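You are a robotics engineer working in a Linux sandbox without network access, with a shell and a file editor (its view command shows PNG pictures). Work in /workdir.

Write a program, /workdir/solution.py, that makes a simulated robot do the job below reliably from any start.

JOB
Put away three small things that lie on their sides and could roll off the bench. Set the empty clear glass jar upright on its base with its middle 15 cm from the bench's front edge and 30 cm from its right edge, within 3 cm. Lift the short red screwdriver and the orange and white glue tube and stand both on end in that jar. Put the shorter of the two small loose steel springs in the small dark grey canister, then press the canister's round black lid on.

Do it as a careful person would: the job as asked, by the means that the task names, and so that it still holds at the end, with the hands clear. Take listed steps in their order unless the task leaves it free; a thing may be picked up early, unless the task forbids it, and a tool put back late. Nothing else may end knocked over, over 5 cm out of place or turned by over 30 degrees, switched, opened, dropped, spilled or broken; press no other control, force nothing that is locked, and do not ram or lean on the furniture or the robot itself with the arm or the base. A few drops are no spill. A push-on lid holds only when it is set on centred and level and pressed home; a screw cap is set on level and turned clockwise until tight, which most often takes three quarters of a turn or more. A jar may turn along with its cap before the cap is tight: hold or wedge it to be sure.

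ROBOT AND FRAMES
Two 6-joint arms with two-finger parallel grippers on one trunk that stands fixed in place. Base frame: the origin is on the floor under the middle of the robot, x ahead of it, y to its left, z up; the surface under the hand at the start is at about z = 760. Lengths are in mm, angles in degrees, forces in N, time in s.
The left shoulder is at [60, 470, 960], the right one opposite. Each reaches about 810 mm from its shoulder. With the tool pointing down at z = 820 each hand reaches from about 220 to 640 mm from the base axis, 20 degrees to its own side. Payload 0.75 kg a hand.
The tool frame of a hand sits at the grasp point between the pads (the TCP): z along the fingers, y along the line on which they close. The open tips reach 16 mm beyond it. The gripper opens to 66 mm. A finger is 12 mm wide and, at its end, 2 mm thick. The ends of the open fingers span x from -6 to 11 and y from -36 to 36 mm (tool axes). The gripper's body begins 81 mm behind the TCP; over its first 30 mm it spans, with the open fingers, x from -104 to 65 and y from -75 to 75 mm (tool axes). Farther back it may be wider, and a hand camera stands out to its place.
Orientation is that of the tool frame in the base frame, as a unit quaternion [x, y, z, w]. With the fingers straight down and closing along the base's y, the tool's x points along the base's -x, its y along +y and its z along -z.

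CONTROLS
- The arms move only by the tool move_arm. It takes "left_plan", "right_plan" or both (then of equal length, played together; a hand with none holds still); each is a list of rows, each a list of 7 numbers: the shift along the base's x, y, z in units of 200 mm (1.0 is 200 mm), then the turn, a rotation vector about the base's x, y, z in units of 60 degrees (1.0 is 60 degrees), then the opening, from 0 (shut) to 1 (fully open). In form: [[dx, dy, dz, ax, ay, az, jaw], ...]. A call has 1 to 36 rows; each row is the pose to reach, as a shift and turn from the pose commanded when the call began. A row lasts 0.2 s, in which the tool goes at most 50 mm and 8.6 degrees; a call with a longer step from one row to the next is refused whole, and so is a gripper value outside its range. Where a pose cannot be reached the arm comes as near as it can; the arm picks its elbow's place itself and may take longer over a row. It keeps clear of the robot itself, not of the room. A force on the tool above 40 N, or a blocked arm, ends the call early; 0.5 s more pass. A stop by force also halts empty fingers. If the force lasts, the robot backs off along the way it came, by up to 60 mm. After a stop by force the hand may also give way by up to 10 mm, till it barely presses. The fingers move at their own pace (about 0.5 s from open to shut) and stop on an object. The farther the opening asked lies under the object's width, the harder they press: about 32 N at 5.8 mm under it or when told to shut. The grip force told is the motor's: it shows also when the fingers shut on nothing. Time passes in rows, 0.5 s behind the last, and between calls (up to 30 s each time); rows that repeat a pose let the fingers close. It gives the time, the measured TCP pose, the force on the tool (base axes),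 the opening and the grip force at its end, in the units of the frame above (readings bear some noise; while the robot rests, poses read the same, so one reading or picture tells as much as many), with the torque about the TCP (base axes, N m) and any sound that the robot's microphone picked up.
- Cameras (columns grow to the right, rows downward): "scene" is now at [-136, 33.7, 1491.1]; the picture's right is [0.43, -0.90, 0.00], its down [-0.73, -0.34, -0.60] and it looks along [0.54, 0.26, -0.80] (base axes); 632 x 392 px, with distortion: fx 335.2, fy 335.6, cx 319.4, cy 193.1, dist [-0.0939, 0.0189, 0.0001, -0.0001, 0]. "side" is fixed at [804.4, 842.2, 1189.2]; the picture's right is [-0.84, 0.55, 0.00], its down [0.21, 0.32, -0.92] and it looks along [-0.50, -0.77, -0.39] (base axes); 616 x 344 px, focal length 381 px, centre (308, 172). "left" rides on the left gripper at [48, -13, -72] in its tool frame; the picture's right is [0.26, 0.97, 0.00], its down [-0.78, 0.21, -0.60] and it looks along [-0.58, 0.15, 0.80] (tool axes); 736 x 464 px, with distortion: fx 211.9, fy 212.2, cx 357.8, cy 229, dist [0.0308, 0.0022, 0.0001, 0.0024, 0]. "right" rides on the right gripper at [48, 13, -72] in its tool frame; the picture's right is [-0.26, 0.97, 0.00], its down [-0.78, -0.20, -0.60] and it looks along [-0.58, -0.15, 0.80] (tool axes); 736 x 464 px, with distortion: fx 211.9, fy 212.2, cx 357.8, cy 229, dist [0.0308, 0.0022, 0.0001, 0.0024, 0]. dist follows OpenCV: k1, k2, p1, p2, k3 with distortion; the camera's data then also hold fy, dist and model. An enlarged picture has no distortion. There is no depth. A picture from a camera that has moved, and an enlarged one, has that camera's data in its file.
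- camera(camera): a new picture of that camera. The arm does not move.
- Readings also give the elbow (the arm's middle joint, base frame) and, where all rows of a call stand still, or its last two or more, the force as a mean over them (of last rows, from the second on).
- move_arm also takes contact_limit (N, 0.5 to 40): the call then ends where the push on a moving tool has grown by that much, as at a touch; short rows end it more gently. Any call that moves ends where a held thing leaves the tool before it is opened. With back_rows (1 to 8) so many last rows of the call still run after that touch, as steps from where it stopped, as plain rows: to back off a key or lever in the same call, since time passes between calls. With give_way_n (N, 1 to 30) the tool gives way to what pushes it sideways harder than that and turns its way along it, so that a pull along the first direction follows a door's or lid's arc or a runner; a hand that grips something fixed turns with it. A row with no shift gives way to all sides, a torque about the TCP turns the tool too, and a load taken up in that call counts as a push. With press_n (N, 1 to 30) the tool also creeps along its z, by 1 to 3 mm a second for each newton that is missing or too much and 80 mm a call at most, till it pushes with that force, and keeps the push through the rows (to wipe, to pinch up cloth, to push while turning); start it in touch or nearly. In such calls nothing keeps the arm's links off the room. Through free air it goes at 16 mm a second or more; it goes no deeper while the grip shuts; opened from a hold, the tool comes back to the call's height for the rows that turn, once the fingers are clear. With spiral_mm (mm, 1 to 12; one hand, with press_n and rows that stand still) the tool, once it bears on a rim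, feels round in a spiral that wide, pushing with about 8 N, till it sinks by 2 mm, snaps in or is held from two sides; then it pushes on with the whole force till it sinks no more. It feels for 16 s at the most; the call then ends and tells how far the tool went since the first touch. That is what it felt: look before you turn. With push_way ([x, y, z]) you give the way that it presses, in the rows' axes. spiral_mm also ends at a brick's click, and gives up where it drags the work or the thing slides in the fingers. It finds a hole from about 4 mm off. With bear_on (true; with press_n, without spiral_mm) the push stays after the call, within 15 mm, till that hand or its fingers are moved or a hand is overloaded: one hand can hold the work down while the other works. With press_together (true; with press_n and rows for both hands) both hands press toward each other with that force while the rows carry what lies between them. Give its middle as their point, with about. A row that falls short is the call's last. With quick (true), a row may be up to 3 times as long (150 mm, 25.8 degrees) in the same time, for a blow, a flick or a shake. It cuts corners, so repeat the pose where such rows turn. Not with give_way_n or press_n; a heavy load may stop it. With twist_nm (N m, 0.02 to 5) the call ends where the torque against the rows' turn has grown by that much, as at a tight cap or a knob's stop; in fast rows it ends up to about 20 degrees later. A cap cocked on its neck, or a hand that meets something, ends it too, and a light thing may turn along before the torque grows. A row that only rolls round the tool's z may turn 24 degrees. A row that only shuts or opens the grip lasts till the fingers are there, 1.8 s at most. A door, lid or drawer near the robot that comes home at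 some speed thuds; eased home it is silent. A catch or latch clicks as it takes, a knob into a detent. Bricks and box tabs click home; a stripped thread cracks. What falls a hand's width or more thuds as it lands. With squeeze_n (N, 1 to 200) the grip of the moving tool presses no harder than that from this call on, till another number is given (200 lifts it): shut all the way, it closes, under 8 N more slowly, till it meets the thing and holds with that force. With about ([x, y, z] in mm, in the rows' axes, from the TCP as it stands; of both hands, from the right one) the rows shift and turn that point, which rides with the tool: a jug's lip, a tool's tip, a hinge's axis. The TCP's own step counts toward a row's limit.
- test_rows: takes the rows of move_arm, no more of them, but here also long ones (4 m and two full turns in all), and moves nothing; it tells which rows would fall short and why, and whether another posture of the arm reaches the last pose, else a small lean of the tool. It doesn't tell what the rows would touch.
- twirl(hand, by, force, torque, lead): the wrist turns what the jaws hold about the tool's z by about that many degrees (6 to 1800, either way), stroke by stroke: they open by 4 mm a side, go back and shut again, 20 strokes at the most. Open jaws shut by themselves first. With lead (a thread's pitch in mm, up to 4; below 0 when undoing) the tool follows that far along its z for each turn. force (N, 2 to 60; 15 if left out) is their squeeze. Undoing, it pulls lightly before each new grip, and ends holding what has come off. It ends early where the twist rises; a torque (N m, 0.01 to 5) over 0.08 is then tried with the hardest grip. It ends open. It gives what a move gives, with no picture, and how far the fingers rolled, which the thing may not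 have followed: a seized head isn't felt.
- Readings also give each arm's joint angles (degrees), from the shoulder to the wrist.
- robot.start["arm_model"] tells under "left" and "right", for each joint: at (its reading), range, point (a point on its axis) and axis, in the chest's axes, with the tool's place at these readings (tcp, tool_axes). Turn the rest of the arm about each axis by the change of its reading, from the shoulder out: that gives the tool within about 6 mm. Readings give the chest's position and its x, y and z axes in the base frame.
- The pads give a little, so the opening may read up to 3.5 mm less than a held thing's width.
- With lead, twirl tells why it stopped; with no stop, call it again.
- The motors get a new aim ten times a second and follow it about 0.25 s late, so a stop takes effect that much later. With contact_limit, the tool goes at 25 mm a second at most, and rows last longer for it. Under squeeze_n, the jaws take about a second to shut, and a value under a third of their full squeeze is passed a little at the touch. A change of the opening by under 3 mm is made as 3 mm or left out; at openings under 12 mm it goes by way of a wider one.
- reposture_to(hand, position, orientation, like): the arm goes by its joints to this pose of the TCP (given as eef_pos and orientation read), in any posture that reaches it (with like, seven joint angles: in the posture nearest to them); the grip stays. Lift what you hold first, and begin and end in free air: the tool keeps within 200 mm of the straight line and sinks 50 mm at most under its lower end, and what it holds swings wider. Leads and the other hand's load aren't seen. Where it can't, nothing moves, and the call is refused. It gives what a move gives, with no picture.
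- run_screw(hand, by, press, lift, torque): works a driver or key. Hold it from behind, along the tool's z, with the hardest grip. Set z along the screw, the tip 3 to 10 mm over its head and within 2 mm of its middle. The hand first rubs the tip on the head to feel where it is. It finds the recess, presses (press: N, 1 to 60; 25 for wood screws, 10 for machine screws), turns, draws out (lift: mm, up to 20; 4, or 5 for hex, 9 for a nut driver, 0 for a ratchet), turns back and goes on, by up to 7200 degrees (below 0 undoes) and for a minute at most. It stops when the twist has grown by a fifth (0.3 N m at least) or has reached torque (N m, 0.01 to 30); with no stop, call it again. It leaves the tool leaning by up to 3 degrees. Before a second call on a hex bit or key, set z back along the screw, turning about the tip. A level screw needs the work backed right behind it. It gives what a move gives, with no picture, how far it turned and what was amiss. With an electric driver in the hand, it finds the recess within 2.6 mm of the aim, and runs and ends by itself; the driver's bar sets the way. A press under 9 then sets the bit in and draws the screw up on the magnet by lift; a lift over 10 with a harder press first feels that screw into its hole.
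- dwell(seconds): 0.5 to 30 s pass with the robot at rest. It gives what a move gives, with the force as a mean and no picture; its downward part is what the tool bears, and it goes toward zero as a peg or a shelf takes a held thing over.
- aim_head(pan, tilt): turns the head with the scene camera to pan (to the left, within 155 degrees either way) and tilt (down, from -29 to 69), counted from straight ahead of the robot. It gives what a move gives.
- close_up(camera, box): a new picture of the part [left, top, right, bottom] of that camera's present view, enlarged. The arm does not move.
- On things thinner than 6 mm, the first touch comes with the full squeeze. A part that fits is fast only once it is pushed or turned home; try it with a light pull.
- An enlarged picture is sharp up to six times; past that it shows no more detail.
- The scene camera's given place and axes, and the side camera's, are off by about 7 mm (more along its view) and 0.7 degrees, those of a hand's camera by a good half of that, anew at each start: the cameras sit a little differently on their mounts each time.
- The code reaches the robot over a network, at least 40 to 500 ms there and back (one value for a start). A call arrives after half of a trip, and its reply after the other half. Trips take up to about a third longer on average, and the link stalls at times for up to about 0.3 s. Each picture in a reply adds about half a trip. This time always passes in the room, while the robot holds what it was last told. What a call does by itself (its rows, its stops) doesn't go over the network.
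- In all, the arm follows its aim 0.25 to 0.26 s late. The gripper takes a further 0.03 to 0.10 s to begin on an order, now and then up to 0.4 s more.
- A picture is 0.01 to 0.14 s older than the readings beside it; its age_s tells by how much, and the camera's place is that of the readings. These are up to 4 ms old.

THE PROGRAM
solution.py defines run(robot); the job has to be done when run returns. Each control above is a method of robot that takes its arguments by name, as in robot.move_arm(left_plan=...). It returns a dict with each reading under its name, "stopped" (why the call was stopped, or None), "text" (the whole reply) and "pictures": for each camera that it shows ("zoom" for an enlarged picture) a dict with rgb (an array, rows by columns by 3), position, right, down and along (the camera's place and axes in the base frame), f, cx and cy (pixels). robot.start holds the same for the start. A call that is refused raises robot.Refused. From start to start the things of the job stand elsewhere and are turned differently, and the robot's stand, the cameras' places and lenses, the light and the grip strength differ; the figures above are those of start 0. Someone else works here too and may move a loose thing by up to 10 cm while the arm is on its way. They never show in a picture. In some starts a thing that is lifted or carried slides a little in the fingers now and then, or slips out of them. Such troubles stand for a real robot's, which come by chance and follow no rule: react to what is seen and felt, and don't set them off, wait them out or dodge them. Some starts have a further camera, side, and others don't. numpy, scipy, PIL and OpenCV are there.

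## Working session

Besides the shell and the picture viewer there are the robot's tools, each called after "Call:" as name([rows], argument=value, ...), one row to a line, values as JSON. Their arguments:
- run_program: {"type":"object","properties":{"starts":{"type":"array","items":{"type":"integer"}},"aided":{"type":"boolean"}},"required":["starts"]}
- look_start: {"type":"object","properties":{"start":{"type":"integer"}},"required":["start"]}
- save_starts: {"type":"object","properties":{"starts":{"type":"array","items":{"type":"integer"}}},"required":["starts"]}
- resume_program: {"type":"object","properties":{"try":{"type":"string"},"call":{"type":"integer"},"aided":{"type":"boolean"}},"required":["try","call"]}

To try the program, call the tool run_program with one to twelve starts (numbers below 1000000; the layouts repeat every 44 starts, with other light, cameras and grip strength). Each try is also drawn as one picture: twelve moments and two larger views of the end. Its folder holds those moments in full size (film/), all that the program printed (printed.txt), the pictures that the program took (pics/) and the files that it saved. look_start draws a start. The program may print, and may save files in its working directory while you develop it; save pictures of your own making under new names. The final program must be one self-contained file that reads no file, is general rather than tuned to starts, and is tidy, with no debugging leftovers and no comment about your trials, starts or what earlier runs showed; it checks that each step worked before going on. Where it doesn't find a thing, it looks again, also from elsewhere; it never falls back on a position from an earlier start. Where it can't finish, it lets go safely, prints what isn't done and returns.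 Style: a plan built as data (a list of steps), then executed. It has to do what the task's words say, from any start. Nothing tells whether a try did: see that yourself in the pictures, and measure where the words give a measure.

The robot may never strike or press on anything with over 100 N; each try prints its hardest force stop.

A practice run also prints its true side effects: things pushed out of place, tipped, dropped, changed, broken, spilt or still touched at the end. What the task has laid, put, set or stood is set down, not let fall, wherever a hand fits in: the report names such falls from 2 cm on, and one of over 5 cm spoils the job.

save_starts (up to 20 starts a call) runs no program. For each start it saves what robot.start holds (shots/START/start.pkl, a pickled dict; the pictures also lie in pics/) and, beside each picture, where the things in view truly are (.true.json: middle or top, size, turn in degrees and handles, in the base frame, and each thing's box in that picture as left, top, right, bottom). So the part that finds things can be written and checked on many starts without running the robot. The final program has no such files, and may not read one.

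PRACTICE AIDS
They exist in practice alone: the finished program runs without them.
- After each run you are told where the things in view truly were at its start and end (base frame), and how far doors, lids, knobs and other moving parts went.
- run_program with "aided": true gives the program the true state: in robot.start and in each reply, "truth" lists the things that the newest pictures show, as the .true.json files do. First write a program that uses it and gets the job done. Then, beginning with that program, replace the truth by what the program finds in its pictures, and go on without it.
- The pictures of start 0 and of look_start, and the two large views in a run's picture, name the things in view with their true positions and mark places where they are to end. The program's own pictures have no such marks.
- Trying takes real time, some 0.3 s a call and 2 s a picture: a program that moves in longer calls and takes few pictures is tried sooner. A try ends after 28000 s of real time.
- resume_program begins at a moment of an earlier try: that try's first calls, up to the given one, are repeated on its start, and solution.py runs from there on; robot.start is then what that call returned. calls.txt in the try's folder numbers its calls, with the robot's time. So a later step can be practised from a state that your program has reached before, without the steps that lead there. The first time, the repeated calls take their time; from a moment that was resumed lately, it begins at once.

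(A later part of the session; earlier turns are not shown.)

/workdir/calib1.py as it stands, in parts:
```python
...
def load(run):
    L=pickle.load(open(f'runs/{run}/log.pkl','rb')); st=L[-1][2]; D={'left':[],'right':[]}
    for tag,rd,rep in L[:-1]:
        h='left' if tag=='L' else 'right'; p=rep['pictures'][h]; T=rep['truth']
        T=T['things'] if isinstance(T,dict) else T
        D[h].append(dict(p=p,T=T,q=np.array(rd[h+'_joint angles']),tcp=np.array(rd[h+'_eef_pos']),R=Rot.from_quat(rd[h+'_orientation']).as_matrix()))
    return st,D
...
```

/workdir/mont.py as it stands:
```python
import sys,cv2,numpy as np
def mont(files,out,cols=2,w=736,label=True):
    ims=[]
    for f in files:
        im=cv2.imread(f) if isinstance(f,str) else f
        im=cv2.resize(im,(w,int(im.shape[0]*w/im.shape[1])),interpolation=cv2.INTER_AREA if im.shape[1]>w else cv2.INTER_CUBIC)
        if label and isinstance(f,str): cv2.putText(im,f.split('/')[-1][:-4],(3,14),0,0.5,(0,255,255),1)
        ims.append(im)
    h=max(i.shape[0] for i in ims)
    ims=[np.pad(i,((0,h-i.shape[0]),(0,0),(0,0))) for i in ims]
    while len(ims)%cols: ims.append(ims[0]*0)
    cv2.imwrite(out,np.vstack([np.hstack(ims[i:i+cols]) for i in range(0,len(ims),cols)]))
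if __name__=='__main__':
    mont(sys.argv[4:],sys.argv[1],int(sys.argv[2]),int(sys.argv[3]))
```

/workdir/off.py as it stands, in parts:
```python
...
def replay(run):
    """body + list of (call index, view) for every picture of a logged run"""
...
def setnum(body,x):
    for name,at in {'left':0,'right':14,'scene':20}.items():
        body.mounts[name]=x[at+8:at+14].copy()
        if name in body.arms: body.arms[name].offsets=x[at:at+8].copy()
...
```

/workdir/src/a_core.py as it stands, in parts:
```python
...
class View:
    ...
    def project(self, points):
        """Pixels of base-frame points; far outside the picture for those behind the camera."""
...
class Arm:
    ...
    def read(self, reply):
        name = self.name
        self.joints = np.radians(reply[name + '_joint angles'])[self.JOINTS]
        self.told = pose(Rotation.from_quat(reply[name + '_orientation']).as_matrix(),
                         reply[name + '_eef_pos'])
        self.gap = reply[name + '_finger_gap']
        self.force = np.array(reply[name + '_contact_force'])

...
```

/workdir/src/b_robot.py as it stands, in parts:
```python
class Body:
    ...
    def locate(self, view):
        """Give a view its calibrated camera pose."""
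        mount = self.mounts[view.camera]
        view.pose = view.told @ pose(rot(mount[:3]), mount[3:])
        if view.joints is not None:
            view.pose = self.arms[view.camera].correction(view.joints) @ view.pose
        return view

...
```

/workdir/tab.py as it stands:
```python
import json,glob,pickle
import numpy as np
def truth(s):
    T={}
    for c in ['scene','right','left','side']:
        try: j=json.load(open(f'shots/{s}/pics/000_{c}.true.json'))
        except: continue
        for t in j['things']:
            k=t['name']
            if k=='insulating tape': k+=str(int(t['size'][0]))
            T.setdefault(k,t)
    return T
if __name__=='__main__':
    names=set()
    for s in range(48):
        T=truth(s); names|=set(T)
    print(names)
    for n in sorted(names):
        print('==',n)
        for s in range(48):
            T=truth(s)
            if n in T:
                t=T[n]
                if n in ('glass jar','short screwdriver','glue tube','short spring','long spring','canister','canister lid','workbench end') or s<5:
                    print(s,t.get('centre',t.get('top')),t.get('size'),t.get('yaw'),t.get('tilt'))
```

Call:
run_program(starts=[0,2,4,7,10,24,29,36], aided=true)

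```text
start 0: the program ran to its end; ended at 164 s after 104 calls; force stops 1, the hardest at 40 N; side effects: none; picture: runs/014_start0/film.png
truly, at the start (base frame, mm): glass jar middle [390.0, -63.0, 792.0], turned 9.0 degrees; workbench end top [300.0, 0.0, 760.0], turned -90.0 degrees; short screwdriver middle [582.0, 403.0, 770.0], turned -99.0 degrees; glue tube middle [585.0, 439.0, 767.0], turned 23.0 degrees; short spring middle [586.0, 304.0, 764.0], turned -69.0 degrees; canister middle [239.0, -21.0, 784.0], turned 135.0 degrees; soldering iron middle [409.0, 295.0, 837.0], turned 28.0 degrees; canister lid middle [320.0, -110.0, 763.0], turned -90.0 degrees; handle rest middle [289.0, 230.0, 808.0], turned -152.0 degrees; lid middle [542.0, -59.0, 824.0], turned -155.0 degrees; slip-joint pliers middle [405.0, 272.0, 768.0], turned -155.0 degrees; slip-joint pliers handle middle [395.0, 246.0, 768.0], turned to 0.0 degrees (shut 0.0, open 28.0); insulating tape middle [393.0, 408.0, 786.0], turned -90.0 degrees; flux jar middle [542.0, -59.0, 794.0], turned -155.0 degrees; cloth tape middle [479.0, 146.0, 784.0], turned -90.0 degrees; insulating tape middle [402.0, 395.0, 768.0], turned -90.0 degrees
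truly, at the end (base frame, mm): glass jar middle [390.0, -63.0, 792.0], turned 9.0 degrees; workbench end top [300.0, 0.0, 760.0], turned -90.0 degrees; short screwdriver middle [582.0, 403.0, 770.0], turned -99.0 degrees; glue tube middle [585.0, 439.0, 767.0], turned 23.0 degrees; short spring middle [586.0, 304.0, 764.0], turned -69.0 degrees; canister middle [239.0, -21.0, 784.0], turned 135.0 degrees; long spring middle [506.0, 217.0, 764.0], turned -55.0 degrees; cloth tape middle [479.0, 146.0, 784.0], turned -90.0 degrees; soldering iron middle [409.0, 295.0, 837.0], turned 28.0 degrees; slip-joint pliers handle middle [395.0, 246.0, 768.0], turned to 0.0 degrees (shut 0.0, open 28.0); slip-joint pliers middle [405.0, 272.0, 768.0], turned -155.0 degrees; iron stand middle [494.0, 355.0, 807.0], turned -165.0 degrees; screwdriver bit middle [576.0, 345.0, 771.0], turned -160.0 degrees; screwdriver bit middle [582.0, 347.0, 771.0], turned -160.0 degrees; screwdriver bit middle [588.0, 349.0, 771.0], turned -160.0 degrees; screwdriver bit middle [594.0, 351.0, 771.0], turned -160.0 degrees
truly, parts that move: slip-joint pliers handle turns from 0 (shut) to 28 (open) degrees: 0 at the start, 0 to 0 on the way, 0 at the end; long-nose pliers handle turns from 0 (shut) to 28 (open) degrees: -0 at the start, -0 to -0 on the way, -0 at the end; sixth tuner key turns from 0 (shut) to 360 (open) degrees: -0 at the start, -0 to -0 on the way, -0 at the end; fifth tuner key turns from 0 (shut) to 360 (open) degrees: -0 at the start, -0 to -0 on the way, -0 at the end; fourth tuner key turns from 0 (shut) to 360 (open) degrees: -0 at the start, -0 to -0 on the way, -0 at the end; third tuner key turns from 0 (shut) to 360 (open) degrees: -0 at the start, -0 to -0 on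 the way, -0 at the end; second tuner key turns from 0 (shut) to 360 (open) degrees: -0 at the start, -0 to -0 on the way, -0 at the end; first tuner key turns from 0 (shut) to 360 (open) degrees: -0 at the start, -0 to -0 on the way, -0 at the end
real s 199

start 2: the program ran to its end; ended at 170 s after 104 calls; force stops 1, the hardest at 40 N; side effects: none; picture: runs/014_start2/film.png
truly, at the start (base frame, mm): glass jar middle [463.0, -67.0, 792.0], turned -66.0 degrees; workbench end top [350.0, 0.0, 760.0], turned -90.0 degrees; short screwdriver middle [632.0, 403.0, 770.0], turned -99.0 degrees; glue tube middle [635.0, 439.0, 767.0], turned 23.0 degrees; short spring middle [636.0, 304.0, 764.0], turned -69.0 degrees; canister middle [295.0, -74.0, 784.0], turned 33.0 degrees; canister lid middle [370.0, -110.0, 763.0], turned -90.0 degrees; soldering iron middle [459.0, 295.0, 837.0], turned 28.0 degrees; handle rest middle [339.0, 230.0, 808.0], turned -152.0 degrees; lid middle [592.0, -59.0, 824.0], turned -155.0 degrees; slip-joint pliers handle middle [445.0, 246.0, 768.0], turned to 0.0 degrees (shut 0.0, open 28.0); slip-joint pliers middle [455.0, 272.0, 768.0], turned -155.0 degrees; flux jar middle [592.0, -59.0, 794.0], turned -155.0 degrees; cloth tape middle [529.0, 146.0, 784.0], turned -90.0 degrees; insulating tape middle [443.0, 408.0, 786.0], turned -90.0 degrees; drilling block middle [616.0, 31.0, 802.0], turned -152.0 degrees
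truly, at the end (base frame, mm): glass jar middle [463.0, -67.0, 792.0], turned -66.0 degrees; workbench end top [350.0, 0.0, 760.0], turned -90.0 degrees; short screwdriver middle [632.0, 403.0, 770.0], turned -99.0 degrees; glue tube middle [635.0, 439.0, 767.0], turned 23.0 degrees; short spring middle [636.0, 304.0, 764.0], turned -69.0 degrees; canister middle [295.0, -74.0, 784.0], turned 33.0 degrees; long spring middle [556.0, 217.0, 764.0], turned -55.0 degrees; cloth tape middle [529.0, 146.0, 784.0], turned -90.0 degrees; soldering iron middle [459.0, 295.0, 837.0], turned 28.0 degrees; slip-joint pliers handle middle [445.0, 246.0, 768.0], turned to 0.0 degrees (shut 0.0, open 28.0); slip-joint pliers middle [455.0, 272.0, 768.0], turned -155.0 degrees; iron stand middle [544.0, 355.0, 807.0], turned -165.0 degrees; screwdriver bit middle [626.0, 345.0, 771.0], turned -160.0 degrees; screwdriver bit middle [632.0, 347.0, 771.0], turned -160.0 degrees; screwdriver bit middle [638.0, 349.0, 771.0], turned -160.0 degrees; screwdriver bit middle [644.0, 351.0, 771.0], turned -160.0 degrees
truly, parts that move: slip-joint pliers handle turns from 0 (shut) to 28 (open) degrees: 0 at the start, 0 to 0 on the way, 0 at the end; long-nose pliers handle turns from 0 (shut) to 28 (open) degrees: -0 at the start, -0 to -0 on the way, -0 at the end; sixth tuner key turns from 0 (shut) to 360 (open) degrees: -0 at the start, -0 to -0 on the way, -0 at the end; fifth tuner key turns from 0 (shut) to 360 (open) degrees: -0 at the start, -0 to -0 on the way, -0 at the end; second tuner key turns from 0 (shut) to 360 (open) degrees: -0 at the start, -0 to -0 on the way, -0 at the end; first tuner key turns from 0 (shut) to 360 (open) degrees: -0 at the start, -0 to -0 on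 the way, -0 at the end; third tuner key turns from 0 (shut) to 360 (open) degrees: -0 at the start, -0 to -0 on the way, -0 at the end; fourth tuner key turns from 0 (shut) to 360 (open) degrees: -0 at the start, -0 to -0 on the way, -0 at the end
real s 198

start 4: the program ran to its end; ended at 169 s after 104 calls; force stops 1, the hardest at 40 N; side effects: none; picture: runs/014_start4/film.png
truly, at the start (base frame, mm): glass jar middle [497.0, -36.0, 792.0], turned 7.0 degrees; workbench end top [350.0, 0.0, 760.0], turned -90.0 degrees; short screwdriver middle [632.0, 403.0, 770.0], turned -99.0 degrees; glue tube middle [635.0, 439.0, 767.0], turned 23.0 degrees; short spring middle [636.0, 304.0, 764.0], turned -69.0 degrees; canister middle [412.0, -55.0, 784.0], turned 88.0 degrees; soldering iron middle [459.0, 295.0, 837.0], turned 28.0 degrees; handle rest middle [339.0, 230.0, 808.0], turned -152.0 degrees; slip-joint pliers handle middle [445.0, 246.0, 768.0], turned to 0.0 degrees (shut 0.0, open 28.0); slip-joint pliers middle [455.0, 272.0, 768.0], turned -155.0 degrees; canister lid middle [370.0, -110.0, 763.0], turned -90.0 degrees; cloth tape middle [529.0, 146.0, 784.0], turned -90.0 degrees; insulating tape middle [443.0, 408.0, 786.0], turned -90.0 degrees; long spring middle [556.0, 217.0, 764.0], turned -55.0 degrees; insulating tape middle [452.0, 395.0, 768.0], turned -90.0 degrees; tape scrap middle [497.0, 382.0, 766.0], turned -90.0 degrees
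truly, at the end (base frame, mm): glass jar middle [497.0, -36.0, 792.0], turned 7.0 degrees; workbench end top [350.0, 0.0, 760.0], turned -90.0 degrees; short screwdriver middle [632.0, 403.0, 770.0], turned -99.0 degrees; glue tube middle [635.0, 439.0, 767.0], turned 23.0 degrees; short spring middle [636.0, 304.0, 764.0], turned -69.0 degrees; canister middle [412.0, -55.0, 784.0], turned 88.0 degrees; cloth tape middle [529.0, 146.0, 784.0], turned -90.0 degrees; long spring middle [556.0, 217.0, 764.0], turned -55.0 degrees; soldering iron middle [459.0, 295.0, 837.0], turned 28.0 degrees; slip-joint pliers handle middle [445.0, 246.0, 768.0], turned to 0.0 degrees (shut 0.0, open 28.0); slip-joint pliers middle [455.0, 272.0, 768.0], turned -155.0 degrees; iron stand middle [544.0, 355.0, 807.0], turned -165.0 degrees; screwdriver bit middle [626.0, 345.0, 771.0], turned -160.0 degrees; screwdriver bit middle [632.0, 347.0, 771.0], turned -160.0 degrees; screwdriver bit middle [638.0, 349.0, 771.0], turned -160.0 degrees; screwdriver bit middle [644.0, 351.0, 771.0], turned -160.0 degrees
truly, parts that move: slip-joint pliers handle turns from 0 (shut) to 28 (open) degrees: 0 at the start, 0 to 0 on the way, 0 at the end; long-nose pliers handle turns from 0 (shut) to 28 (open) degrees: -0 at the start, -0 to -0 on the way, -0 at the end; sixth tuner key turns from 0 (shut) to 360 (open) degrees: -0 at the start, -0 to -0 on the way, -0 at the end; fifth tuner key turns from 0 (shut) to 360 (open) degrees: -0 at the start, -0 to -0 on the way, -0 at the end; second tuner key turns from 0 (shut) to 360 (open) degrees: -0 at the start, -0 to -0 on the way, -0 at the end; first tuner key turns from 0 (shut) to 360 (open) degrees: -0 at the start, -0 to -0 on the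 way, -0 at the end; third tuner key turns from 0 (shut) to 360 (open) degrees: -0 at the start, -0 to -0 on the way, -0 at the end; fourth tuner key turns from 0 (shut) to 360 (open) degrees: -0 at the start, -0 to -0 on the way, -0 at the end
real s 204

start 7: the program ran to its end; ended at 164 s after 104 calls; force stops 3, the hardest at 58 N; side effects: none; picture: runs/014_start7/film.png
truly, at the start (base frame, mm): glass jar middle [441.0, -4.0, 792.0], turned 172.0 degrees; workbench end top [300.0, 50.0, 760.0], turned -90.0 degrees; short screwdriver middle [582.0, 453.0, 770.0], turned -99.0 degrees; glue tube middle [585.0, 489.0, 767.0], turned 23.0 degrees; short spring middle [586.0, 354.0, 764.0], turned -69.0 degrees; canister middle [294.0, 136.0, 784.0], turned 121.0 degrees; soldering iron middle [409.0, 345.0, 837.0], turned 28.0 degrees; handle rest middle [289.0, 280.0, 808.0], turned -152.0 degrees; insulating tape middle [393.0, 458.0, 786.0], turned -90.0 degrees; slip-joint pliers middle [405.0, 322.0, 768.0], turned -155.0 degrees; slip-joint pliers handle middle [395.0, 296.0, 768.0], turned to 0.0 degrees (shut 0.0, open 28.0); insulating tape middle [402.0, 445.0, 768.0], turned -90.0 degrees; tape scrap middle [447.0, 432.0, 766.0], turned -90.0 degrees; iron stand middle [494.0, 405.0, 807.0], turned -165.0 degrees; long-nose pliers handle middle [449.0, 498.0, 766.0], turned to -0.0 degrees (shut 0.0, open 28.0); cloth tape middle [479.0, 196.0, 784.0], turned -90.0 degrees
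truly, at the end (base frame, mm): glass jar middle [441.0, -4.0, 792.0], turned 172.0 degrees; workbench end top [300.0, 50.0, 760.0], turned -90.0 degrees; short screwdriver middle [582.0, 453.0, 770.0], turned -99.0 degrees; glue tube middle [585.0, 489.0, 767.0], turned 23.0 degrees; short spring middle [586.0, 354.0, 764.0], turned -69.0 degrees; canister middle [294.0, 136.0, 784.0], turned 121.0 degrees; cloth tape middle [479.0, 196.0, 784.0], turned -90.0 degrees; long spring middle [506.0, 267.0, 764.0], turned -55.0 degrees; soldering iron middle [409.0, 345.0, 837.0], turned 28.0 degrees; slip-joint pliers handle middle [395.0, 296.0, 768.0], turned to 0.0 degrees (shut 0.0, open 28.0); slip-joint pliers middle [405.0, 322.0, 768.0], turned -155.0 degrees; iron stand middle [494.0, 405.0, 807.0], turned -165.0 degrees; screwdriver bit middle [576.0, 395.0, 771.0], turned -160.0 degrees; screwdriver bit middle [582.0, 397.0, 771.0], turned -160.0 degrees; screwdriver bit middle [588.0, 399.0, 771.0], turned -160.0 degrees; screwdriver bit middle [594.0, 401.0, 771.0], turned -160.0 degrees
truly, parts that move: slip-joint pliers handle turns from 0 (shut) to 28 (open) degrees: 0 at the start, 0 to 0 on the way, 0 at the end; long-nose pliers handle turns from 0 (shut) to 28 (open) degrees: -0 at the start, -0 to -0 on the way, -0 at the end; sixth tuner key turns from 0 (shut) to 360 (open) degrees: -0 at the start, -0 to -0 on the way, -0 at the end; second tuner key turns from 0 (shut) to 360 (open) degrees: -0 at the start, -0 to -0 on the way, -0 at the end; first tuner key turns from 0 (shut) to 360 (open) degrees: -0 at the start, -0 to -0 on the way, -0 at the end; third tuner key turns from 0 (shut) to 360 (open) degrees: -0 at the start, -0 to -0 on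 the way, -0 at the end; fourth tuner key turns from 0 (shut) to 360 (open) degrees: -0 at the start, -0 to -0 on the way, -0 at the end; fifth tuner key turns from 0 (shut) to 360 (open) degrees: -0 at the start, -0 to -0 on the way, -0 at the end
real s 195

start 10: the program ran to its end; ended at 190 s after 104 calls; force stops 3, the hardest at 45 N; side effects: none; picture: runs/014_start10/film.png
truly, at the start (base frame, mm): glass jar middle [463.0, -57.0, 792.0], turned -93.0 degrees; workbench end top [300.0, 0.0, 760.0], turned -90.0 degrees; short screwdriver middle [582.0, 403.0, 770.0], turned -99.0 degrees; glue tube middle [585.0, 439.0, 767.0], turned 23.0 degrees; short spring middle [586.0, 305.0, 764.0], turned -69.0 degrees; canister middle [358.0, 35.0, 784.0], turned 70.0 degrees; soldering iron middle [409.0, 295.0, 837.0], turned 28.0 degrees; handle rest middle [289.0, 230.0, 808.0], turned -152.0 degrees; slip-joint pliers middle [405.0, 272.0, 768.0], turned -155.0 degrees; slip-joint pliers handle middle [395.0, 246.0, 768.0], turned to 0.0 degrees (shut 0.0, open 28.0); canister lid middle [320.0, -110.0, 763.0], turned -90.0 degrees; insulating tape middle [393.0, 408.0, 786.0], turned -90.0 degrees; insulating tape middle [402.0, 395.0, 768.0], turned -90.0 degrees; cloth tape middle [479.0, 146.0, 784.0], turned -90.0 degrees; tape scrap middle [447.0, 382.0, 766.0], turned -90.0 degrees; long spring middle [506.0, 217.0, 764.0], turned -55.0 degrees
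truly, at the end (base frame, mm): glass jar middle [463.0, -57.0, 792.0], turned -93.0 degrees; workbench end top [300.0, 0.0, 760.0], turned -90.0 degrees; short screwdriver middle [582.0, 403.0, 770.0], turned -99.0 degrees; glue tube middle [585.0, 439.0, 767.0], turned 23.0 degrees; short spring middle [586.0, 305.0, 764.0], turned -69.0 degrees; canister middle [358.0, 35.0, 784.0], turned 70.0 degrees; cloth tape middle [479.0, 146.0, 784.0], turned -90.0 degrees; long spring middle [506.0, 217.0, 764.0], turned -55.0 degrees; soldering iron middle [409.0, 295.0, 837.0], turned 28.0 degrees; slip-joint pliers handle middle [395.0, 246.0, 768.0], turned to 0.0 degrees (shut 0.0, open 28.0); slip-joint pliers middle [405.0, 272.0, 768.0], turned -155.0 degrees; iron stand middle [494.0, 355.0, 807.0], turned -165.0 degrees; screwdriver bit middle [576.0, 345.0, 771.0], turned -160.0 degrees; screwdriver bit middle [582.0, 347.0, 771.0], turned -160.0 degrees; screwdriver bit middle [588.0, 349.0, 771.0], turned -160.0 degrees; screwdriver bit middle [594.0, 351.0, 771.0], turned -160.0 degrees
truly, parts that move: slip-joint pliers handle turns from 0 (shut) to 28 (open) degrees: 0 at the start, 0 to 0 on the way, 0 at the end; long-nose pliers handle turns from 0 (shut) to 28 (open) degrees: -0 at the start, -0 to -0 on the way, -0 at the end; sixth tuner key turns from 0 (shut) to 360 (open) degrees: -0 at the start, -0 to -0 on the way, -0 at the end; fifth tuner key turns from 0 (shut) to 360 (open) degrees: -0 at the start, -0 to -0 on the way, -0 at the end; fourth tuner key turns from 0 (shut) to 360 (open) degrees: -0 at the start, -0 to -0 on the way, -0 at the end; third tuner key turns from 0 (shut) to 360 (open) degrees: -0 at the start, -0 to -0 on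 the way, -0 at the end; second tuner key turns from 0 (shut) to 360 (open) degrees: -0 at the start, -0 to -0 on the way, -0 at the end; first tuner key turns from 0 (shut) to 360 (open) degrees: -0 at the start, -0 to -0 on the way, -0 at the end
real s 219

start 24: the program ran to its end; ended at 167 s after 104 calls; force stops 1, the hardest at 46 N; side effects: none; picture: runs/014_start24/film.png
truly, at the start (base frame, mm): glass jar middle [490.0, -50.0, 792.0], turned -90.0 degrees; workbench end top [350.0, 0.0, 760.0], turned -90.0 degrees; short screwdriver middle [632.0, 403.0, 770.0], turned -99.0 degrees; glue tube middle [635.0, 439.0, 767.0], turned 23.0 degrees; short spring middle [636.0, 304.0, 764.0], turned -69.0 degrees; canister middle [350.0, 121.0, 784.0], turned -13.0 degrees; canister lid middle [370.0, -110.0, 763.0], turned -90.0 degrees; soldering iron middle [459.0, 295.0, 837.0], turned 28.0 degrees; handle rest middle [339.0, 230.0, 808.0], turned -152.0 degrees; lid middle [592.0, -59.0, 824.0], turned -155.0 degrees; flux jar middle [592.0, -59.0, 794.0], turned -155.0 degrees; slip-joint pliers middle [455.0, 272.0, 768.0], turned -155.0 degrees; slip-joint pliers handle middle [445.0, 246.0, 768.0], turned to 0.0 degrees (shut 0.0, open 28.0); cloth tape middle [529.0, 146.0, 784.0], turned -90.0 degrees; drilling block middle [616.0, 31.0, 802.0], turned -152.0 degrees; insulating tape middle [443.0, 408.0, 786.0], turned -90.0 degrees
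truly, at the end (base frame, mm): glass jar middle [490.0, -50.0, 792.0], turned -90.0 degrees; workbench end top [350.0, 0.0, 760.0], turned -90.0 degrees; short screwdriver middle [632.0, 403.0, 770.0], turned -99.0 degrees; glue tube middle [635.0, 439.0, 767.0], turned 23.0 degrees; short spring middle [636.0, 304.0, 764.0], turned -69.0 degrees; canister middle [350.0, 121.0, 784.0], turned -13.0 degrees; long spring middle [556.0, 217.0, 764.0], turned -55.0 degrees; cloth tape middle [529.0, 146.0, 784.0], turned -90.0 degrees; soldering iron middle [459.0, 295.0, 837.0], turned 28.0 degrees; slip-joint pliers handle middle [445.0, 246.0, 768.0], turned to 0.0 degrees (shut 0.0, open 28.0); slip-joint pliers middle [455.0, 272.0, 768.0], turned -155.0 degrees; iron stand middle [544.0, 355.0, 807.0], turned -165.0 degrees; screwdriver bit middle [626.0, 345.0, 771.0], turned -160.0 degrees; screwdriver bit middle [632.0, 347.0, 771.0], turned -160.0 degrees; screwdriver bit middle [638.0, 349.0, 771.0], turned -160.0 degrees; screwdriver bit middle [644.0, 351.0, 771.0], turned -160.0 degrees
truly, parts that move: slip-joint pliers handle turns from 0 (shut) to 28 (open) degrees: 0 at the start, 0 to 0 on the way, 0 at the end; long-nose pliers handle turns from 0 (shut) to 28 (open) degrees: -0 at the start, -0 to -0 on the way, -0 at the end; sixth tuner key turns from 0 (shut) to 360 (open) degrees: -0 at the start, -0 to -0 on the way, -0 at the end; fifth tuner key turns from 0 (shut) to 360 (open) degrees: -0 at the start, -0 to -0 on the way, -0 at the end; second tuner key turns from 0 (shut) to 360 (open) degrees: -0 at the start, -0 to -0 on the way, -0 at the end; first tuner key turns from 0 (shut) to 360 (open) degrees: -0 at the start, -0 to -0 on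 the way, -0 at the end; third tuner key turns from 0 (shut) to 360 (open) degrees: -0 at the start, -0 to -0 on the way, -0 at the end; fourth tuner key turns from 0 (shut) to 360 (open) degrees: -0 at the start, -0 to -0 on the way, -0 at the end
real s 193

start 29: the program ran to its end; ended at 163 s after 104 calls; force stops 3, the hardest at 56 N; side effects: none; picture: runs/014_start29/film.png
truly, at the start (base frame, mm): glass jar middle [454.0, -93.0, 792.0], turned -89.0 degrees; workbench end top [300.0, -50.0, 760.0], turned -90.0 degrees; short screwdriver middle [582.0, 353.0, 770.0], turned -99.0 degrees; glue tube middle [585.0, 389.0, 767.0], turned 23.0 degrees; short spring middle [586.0, 254.0, 764.0], turned -69.0 degrees; canister middle [282.0, 14.0, 784.0], turned -25.0 degrees; lid middle [542.0, -109.0, 824.0], turned -155.0 degrees; canister lid middle [320.0, -160.0, 763.0], turned -90.0 degrees; soldering iron middle [409.0, 245.0, 837.0], turned 28.0 degrees; flux jar middle [542.0, -109.0, 794.0], turned -155.0 degrees; cloth tape middle [479.0, 96.0, 784.0], turned -90.0 degrees; drilling block middle [566.0, -19.0, 802.0], turned -152.0 degrees; handle rest middle [289.0, 180.0, 808.0], turned -152.0 degrees; insulating tape middle [393.0, 358.0, 786.0], turned -90.0 degrees; slip-joint pliers middle [405.0, 222.0, 768.0], turned -155.0 degrees; slip-joint pliers handle middle [395.0, 196.0, 768.0], turned to 0.0 degrees (shut 0.0, open 28.0)
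truly, at the end (base frame, mm): glass jar middle [454.0, -93.0, 792.0], turned -89.0 degrees; workbench end top [300.0, -50.0, 760.0], turned -90.0 degrees; short screwdriver middle [582.0, 353.0, 770.0], turned -99.0 degrees; glue tube middle [585.0, 389.0, 767.0], turned 23.0 degrees; short spring middle [586.0, 254.0, 764.0], turned -69.0 degrees; canister middle [282.0, 14.0, 784.0], turned -25.0 degrees; long spring middle [506.0, 167.0, 764.0], turned -55.0 degrees; cloth tape middle [479.0, 96.0, 784.0], turned -90.0 degrees; soldering iron middle [409.0, 245.0, 837.0], turned 28.0 degrees; slip-joint pliers handle middle [395.0, 196.0, 768.0], turned to 0.0 degrees (shut 0.0, open 28.0); slip-joint pliers middle [405.0, 222.0, 768.0], turned -155.0 degrees; iron stand middle [494.0, 305.0, 807.0], turned -165.0 degrees; screwdriver bit middle [576.0, 295.0, 771.0], turned -160.0 degrees; screwdriver bit middle [582.0, 297.0, 771.0], turned -160.0 degrees; screwdriver bit middle [588.0, 299.0, 771.0], turned -160.0 degrees; screwdriver bit middle [594.0, 301.0, 771.0], turned -160.0 degrees
truly, parts that move: slip-joint pliers handle turns from 0 (shut) to 28 (open) degrees: 0 at the start, 0 to 0 on the way, 0 at the end; sixth tuner key turns from 0 (shut) to 360 (open) degrees: -0 at the start, -0 to -0 on the way, -0 at the end; long-nose pliers handle turns from 0 (shut) to 28 (open) degrees: -0 at the start, -0 to -0 on the way, -0 at the end; fifth tuner key turns from 0 (shut) to 360 (open) degrees: -0 at the start, -0 to -0 on the way, -0 at the end; fourth tuner key turns from 0 (shut) to 360 (open) degrees: -0 at the start, -0 to -0 on the way, -0 at the end; third tuner key turns from 0 (shut) to 360 (open) degrees: -0 at the start, -0 to -0 on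 the way, -0 at the end; second tuner key turns from 0 (shut) to 360 (open) degrees: -0 at the start, -0 to -0 on the way, -0 at the end; first tuner key turns from 0 (shut) to 360 (open) degrees: -0 at the start, -0 to -0 on the way, -0 at the end
real s 193

start 36: the program ran to its end; ended at 199 s after 104 calls; force stops 3, the hardest at 52 N; side effects: none; picture: runs/014_start36/film.png
truly, at the start (base frame, mm): glass jar middle [414.0, 19.0, 792.0], turned 111.0 degrees; workbench end top [300.0, 50.0, 760.0], turned -90.0 degrees; short screwdriver middle [582.0, 453.0, 770.0], turned -99.0 degrees; glue tube middle [585.0, 489.0, 767.0], turned 23.0 degrees; short spring middle [586.0, 354.0, 764.0], turned -69.0 degrees; canister middle [375.0, -86.0, 784.0], turned -145.0 degrees; soldering iron middle [409.0, 345.0, 837.0], turned 28.0 degrees; canister lid middle [320.0, -60.0, 763.0], turned -90.0 degrees; lid middle [542.0, -9.0, 824.0], turned -155.0 degrees; handle rest middle [289.0, 280.0, 808.0], turned -152.0 degrees; slip-joint pliers middle [405.0, 322.0, 768.0], turned -155.0 degrees; slip-joint pliers handle middle [395.0, 296.0, 768.0], turned to 0.0 degrees (shut 0.0, open 28.0); flux jar middle [542.0, -9.0, 794.0], turned -155.0 degrees; insulating tape middle [393.0, 458.0, 786.0], turned -90.0 degrees; insulating tape middle [402.0, 445.0, 768.0], turned -90.0 degrees; cloth tape middle [479.0, 196.0, 784.0], turned -90.0 degrees
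truly, at the end (base frame, mm): glass jar middle [414.0, 19.0, 792.0], turned 111.0 degrees; workbench end top [300.0, 50.0, 760.0], turned -90.0 degrees; short screwdriver middle [582.0, 453.0, 770.0], turned -99.0 degrees; glue tube middle [585.0, 489.0, 767.0], turned 23.0 degrees; short spring middle [586.0, 354.0, 764.0], turned -69.0 degrees; canister middle [375.0, -86.0, 784.0], turned -145.0 degrees; cloth tape middle [479.0, 196.0, 784.0], turned -90.0 degrees; long spring middle [506.0, 267.0, 764.0], turned -55.0 degrees; soldering iron middle [409.0, 345.0, 837.0], turned 28.0 degrees; slip-joint pliers handle middle [395.0, 296.0, 768.0], turned to 0.0 degrees (shut 0.0, open 28.0); slip-joint pliers middle [405.0, 322.0, 768.0], turned -155.0 degrees; iron stand middle [494.0, 405.0, 807.0], turned -165.0 degrees; screwdriver bit middle [576.0, 395.0, 771.0], turned -160.0 degrees; screwdriver bit middle [582.0, 397.0, 771.0], turned -160.0 degrees; screwdriver bit middle [588.0, 399.0, 771.0], turned -160.0 degrees; screwdriver bit middle [594.0, 401.0, 771.0], turned -160.0 degrees
truly, parts that move: slip-joint pliers handle turns from 0 (shut) to 28 (open) degrees: 0 at the start, 0 to 0 on the way, 0 at the end; long-nose pliers handle turns from 0 (shut) to 28 (open) degrees: -0 at the start, -0 to -0 on the way, -0 at the end; sixth tuner key turns from 0 (shut) to 360 (open) degrees: -0 at the start, -0 to -0 on the way, -0 at the end; fifth tuner key turns from 0 (shut) to 360 (open) degrees: -0 at the start, -0 to -0 on the way, -0 at the end; second tuner key turns from 0 (shut) to 360 (open) degrees: -0 at the start, -0 to -0 on the way, -0 at the end; first tuner key turns from 0 (shut) to 360 (open) degrees: -0 at the start, -0 to -0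 on the way, -0 at the end; third tuner key turns from 0 (shut) to 360 (open) degrees: -0 at the start, -0 to -0 on the way, -0 at the end; fourth tuner key turns from 0 (shut) to 360 (open) degrees: -0 at the start, -0 to -0 on the way, -0 at the end
real s 221
```

```bash
cd /workdir; export OMP_NUM_THREADS=1; cat > stops.py <<'E'
import pickle,sys,glob,numpy as np
np.set_printoptions(precision=0,suppress=True,linewidth=200)
for f in sorted(glob.glob(f'runs/{sys.argv[1]}*/log.pkl')):
    st,log=pickle.load(open(f,'rb'))
    for i,(n,k,rep) in enumerate(log):
        if rep.get('stopped'):
            h='left' if 'left_plan' in k else 'right'; P=np.array(k.get(h+'_plan',[[0]*7]))
            print(f.split('/')[1],i+1,h,len(P),'rows',P[-1,:3]*200,rep['stopped'][:110],np.array(rep[h+'_eef_pos']),np.array(rep[h+'_joint angles'])[[0,1,3,4,5,6]],np.array(rep[h+'_contact_force']))
E
python3 stops.py 014
```

```text
014_start0 79 right 11 rows [ 101.  333. -155.] stopped in row 8 (right hand): the force on the tool passed its limit at 40 N (the readings are from after the [ 357. -176.  967.] [45. 12. 93.  0. 73.  7.] [ 9. 14.  7.]
014_start10 79 right 11 rows [ 168.  308. -154.] stopped in row 8 (right hand): the force on the tool passed its limit at 40 N (the readings are from after the [ 401. -202.  968.] [38. 16. 86. -1. 77.  6.] [-1. -1. -1.]
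014_start10 83 right 7 rows [-39. 221. -76.] stopped in row 3 (right hand): the force on the tool passed its limit at 45 N (the readings are from after the [ 403. -201.  967.] [40. 16. 86. -3. 77. 10.] [-0. -0. -1.]
014_start10 87 right 6 rows [ -82.   77. -109.] stopped in row 3 (right hand): the force on the tool passed its limit at 43 N (the readings are from after the [ 402. -204.  954.] [40. 16. 90. -5. 73.  8.] [-2. -2. -1.]
014_start2 79 right 11 rows [ 169.  316. -155.] stopped in row 9 (right hand): the force on the tool passed its limit at 40 N (the readings are from after the [ 411. -166.  952.] [40. 20. 83.  2. 73.  5.] [17. 17. -1.]
014_start24 79 right 12 rows [ 194.  339. -156.] stopped in row 9 (right hand): the force on the tool passed its limit at 46 N (the readings are from after the [ 415. -169.  968.] [40. 16. 88.  0. 67. 11.] [2. 2. 6.]
014_start29 79 right 11 rows [ 162.  301. -155.] stopped in row 7 (right hand): the force on the tool passed its limit at 56 N (the readings are from after the [ 376. -234.  988.] [36.  8. 94.  1. 78.  7.] [ 5.  6. 10.]
014_start29 83 right 9 rows [-95. 262. -96.] stopped in row 3 (right hand): the force on the tool passed its limit at 46 N (the readings are from after the [ 377. -234.  985.] [37.  8. 94. -1. 77. 10.] [2. 2. 7.]
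014_start29 87 right 6 rows [ -56.   83. -130.] stopped in row 3 (right hand): the force on the tool passed its limit at 55 N (the readings are from after the [ 374. -234.  984.] [38.  6. 97. -3. 74. 10.] [-9. -7. -6.]
014_start36 79 right 12 rows [ 115.  395. -159.] stopped in row 9 (right hand): the force on the tool passed its limit at 48 N (the readings are from after the [ 370. -141.  967.] [47. 15. 89. -2. 69. 10.] [-1.  2.  5.]
014_start36 83 right 5 rows [  6.  53. -79.] stopped in row 3 (right hand): the force on the tool passed its limit at 52 N (the readings are from after the [ 370. -140.  966.] [48. 16. 88. -2. 70. 11.] [6. 8. 9.]
014_start36 87 right 6 rows [ -49.   79. -109.] stopped in row 3 (right hand): the force on the tool passed its limit at 52 N (the readings are from after the [ 363. -130.  952.] [50. 17. 88. -3. 69. 11.] [ 3.  8. -3.]
014_start4 79 right 12 rows [ 202.  346. -154.] stopped in row 9 (right hand): the force on the tool passed its limit at 40 N (the readings are from after the [ 420. -165.  963.] [40. 17. 86.  1. 66.  6.] [17. 18.  0.]
014_start7 79 right 12 rows [ 146.  364. -159.] stopped in row 9 (right hand): the force on the tool passed its limit at 40 N (the readings are from after the [ 394. -153.  958.] [44. 17. 87. -2. 68. 10.] [-6. -8.  5.]
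014_start7 83 right 9 rows [-97. 274. -67.] stopped in row 3 (right hand): the force on the tool passed its limit at 54 N (the readings are from after the [ 397. -153.  956.] [44. 17. 87. -3. 68. 13.] [1. 1. 1.]
014_start7 87 right 5 rows [-75.  85. -93.] stopped in row 3 (right hand): the force on the tool passed its limit at 58 N (the readings are from after the [ 397. -154.  950.] [45. 18. 87. -4. 69. 12.] [11.  8.  3.]
```

```bash
cd /workdir; export OMP_NUM_THREADS=1; cat >> off.py <<'E'
def load(run):
    """calibrated views of a run built with the new wrapper"""
    body,views=replay(run); c=pickle.load(open(glob.glob(f'/workdir/runs/{run}*/cal.pkl')[0],'rb')); setnum(body,np.array(c[1]))
    for v in views: body.locate(v)
    body.notes=c[2]
    return body,views
def draw(v,lines,scale=1,col=(0,255,255)):
    im=cv2.resize(v.rgb[...,::-1],None,fx=scale,fy=scale,interpolation=cv2.INTER_CUBIC) if isinstance(v,View) else v
    for P in lines:
        P=np.array(P,float); P=np.concatenate([np.linspace(a,b,12) for a,b in zip(P[:-1],P[1:])])
        cv2.polylines(im,[np.int32(np.clip((v.project(P)+.5)*scale-.5,-9000,9000)*8)],False,col,1,cv2.LINE_AA,3)
    cv2.putText(im,f'{getattr(v,"index","")} {v.camera}',(3,14),0,0.5,(0,255,255),1)
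    return im
E
cat > t11.py <<'E'
exec(open('off.py').read())
body,views=load('014_start0')
W=[[(400,-200,760),(400,-200,950),(800,-200,950),(800,-200,760)],[(210,600,760),(210,-200,760),(800,-200,760),(800,600,760)]]
sel=[v for v in views if not v.zoom]
mont([draw(sel[i],W) for i in (0,13,15,21,22,25)],'v/m.png',2,736)
E
python3 t11.py
```

```text
(no output)
```

View /workdir/v/m.png

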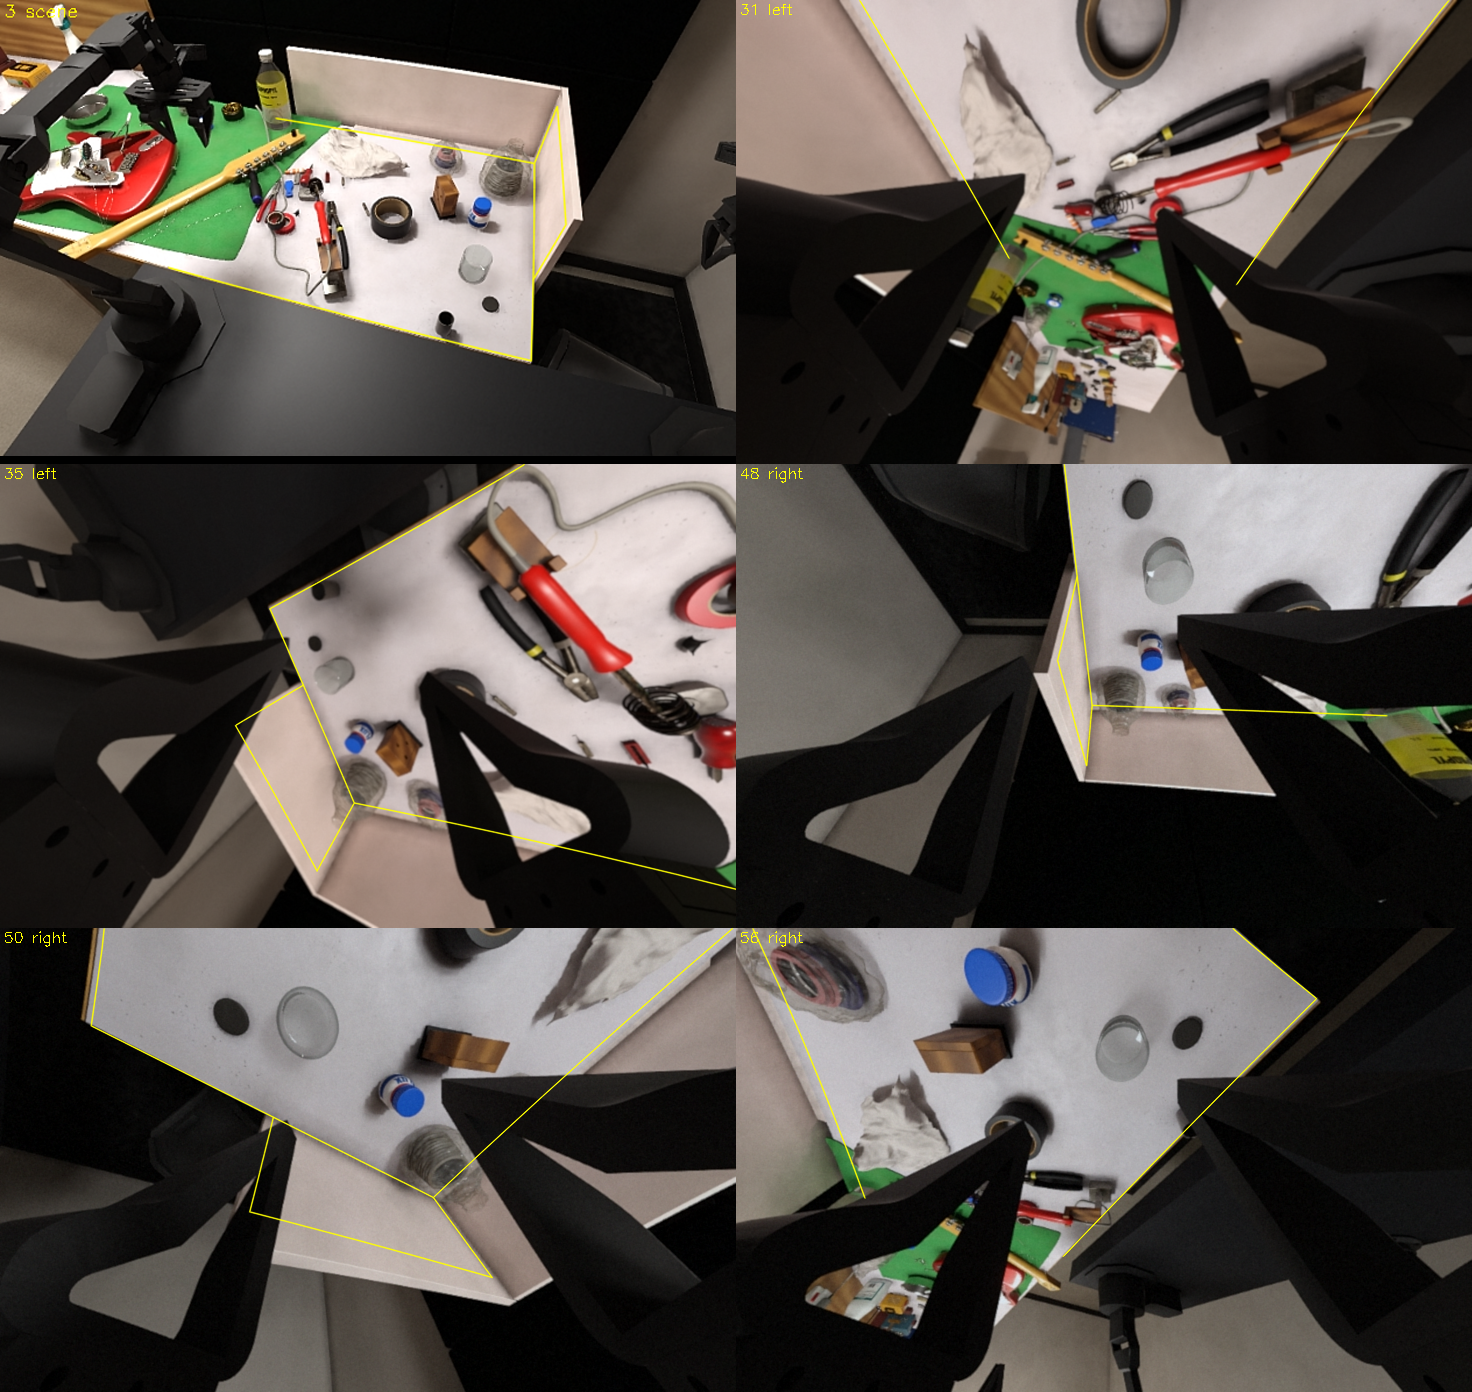

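```bash
cd /workdir; export OMP_NUM_THREADS=1; cat > t11.py <<'E'
exec(open('off.py').read())
ims=[]
for s in (0,24,36):
    body,views=load(f'014_start{s}/'[:-1]); Z=[v for v in views if v.zoom]
    ims+=[v.rgb[...,::-1] for v in Z[2:]]
n=len(ims)//3
mont([ims[r*n+c] for c in range(n) for r in range(3)],'v/m.png',6,300)
E
sed -i "s#/workdir/runs/{run}\*/#/workdir/runs/{run}/#g" off.py; python3 t11.py
```

```text
(no output)
```

View /workdir/v/m.png

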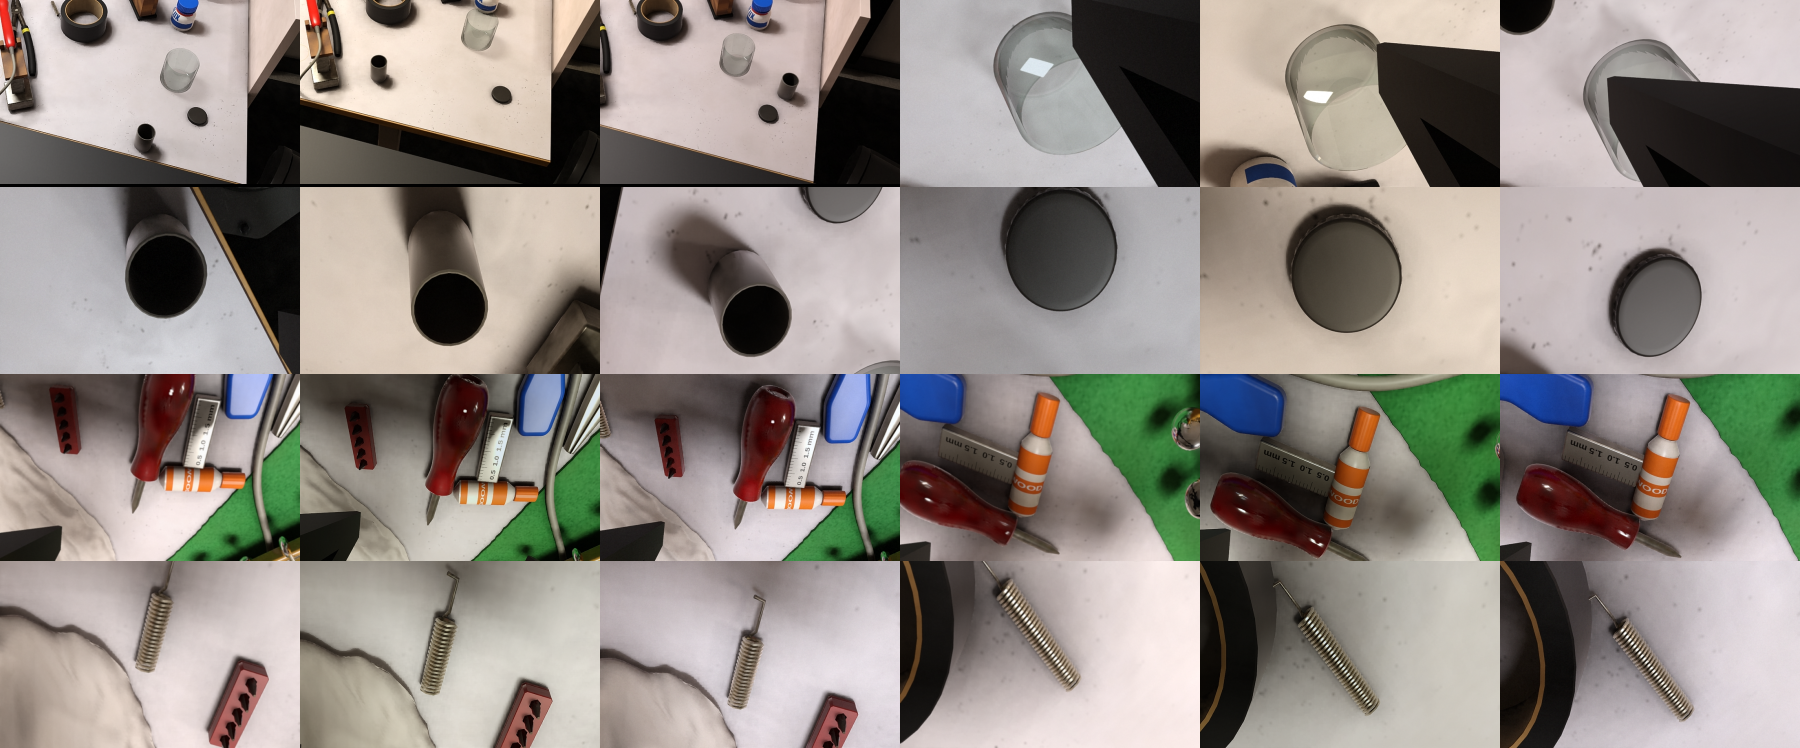

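```bash
cd /workdir; export OMP_NUM_THREADS=1; cat >> off.py <<'E'
def circle(c,r,z=None):
    a=np.linspace(0,2*np.pi,25); return np.c_[c[0]+r*np.cos(a),c[1]+r*np.sin(a),a*0+(c[2] if z is None else z)]
E
cat > t11.py <<'E'
exec(open('off.py').read())
from tab import truth
ims=[]
for s in (0,2,24,29):
    body,views=load(f'014_start{s}'); Z=[v for v in views if v.zoom]; T=truth(s)
    print(s,np.degrees(body.arms['left'].offsets),body.mounts['left'][3:],np.degrees(body.arms['right'].offsets),body.mounts['right'][3:],body.mounts['scene'][3:])
    W=[circle(T[n]['centre'],r,z) for n,r,zz in (('glass jar',31,(760,825)),('canister',15.5,(760,809)),('canister lid',18,(760,767)),('short spring',13,(764,)),('glue tube',26,(767,))) for z in zz]
    ims+=[draw(Z[i],W) for i in (2,4,5,8)]
mont(ims,'v/m.png',4,420)
E
python3 t11.py
```

```text
0 [-0.5 -0.7  1.3  2.7 -0.5  1.1  0.3 -0.1] [ 0.5  0.  -3. ] [-0.8 -0.4  0.9  1.   2.1 -2.5  0.  -0.1] [-3.1  3.9  7.3] [-3.9  3.4  4.7]
2 [-0.  -0.2  0.7 -0.4 -1.2  2.1  0.   0. ] [ 1.5 -2.5  0. ] [ 0.7  0.1  0.1 -1.6 -0.5 -2.8 -0.   0. ] [-5.5  2.7 -5.5] [ 3.2 -4.2  6.4]
24 [ 1.  -0.1 -0.  -1.3 -1.7 -1.5  0.   0. ] [-0.8  1.9  2.2] [-0.7 -0.1 -0.2  0.5  1.3 -2.9 -0.   0.1] [-1.2  0.7  0.3] [ 5.3  3.7 26.1]
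29 [ 0.3  0.  -0.2  0.1 -0.5 -0.4 -0.1  0.1] [ -2.   -0.9 -12.2] [ 0.4  0.5 -0.6 -2.8  2.1  1.8 -0.1  0. ] [-2.  -0.6 -1.8] [-2.6  3.1  3.3]
```

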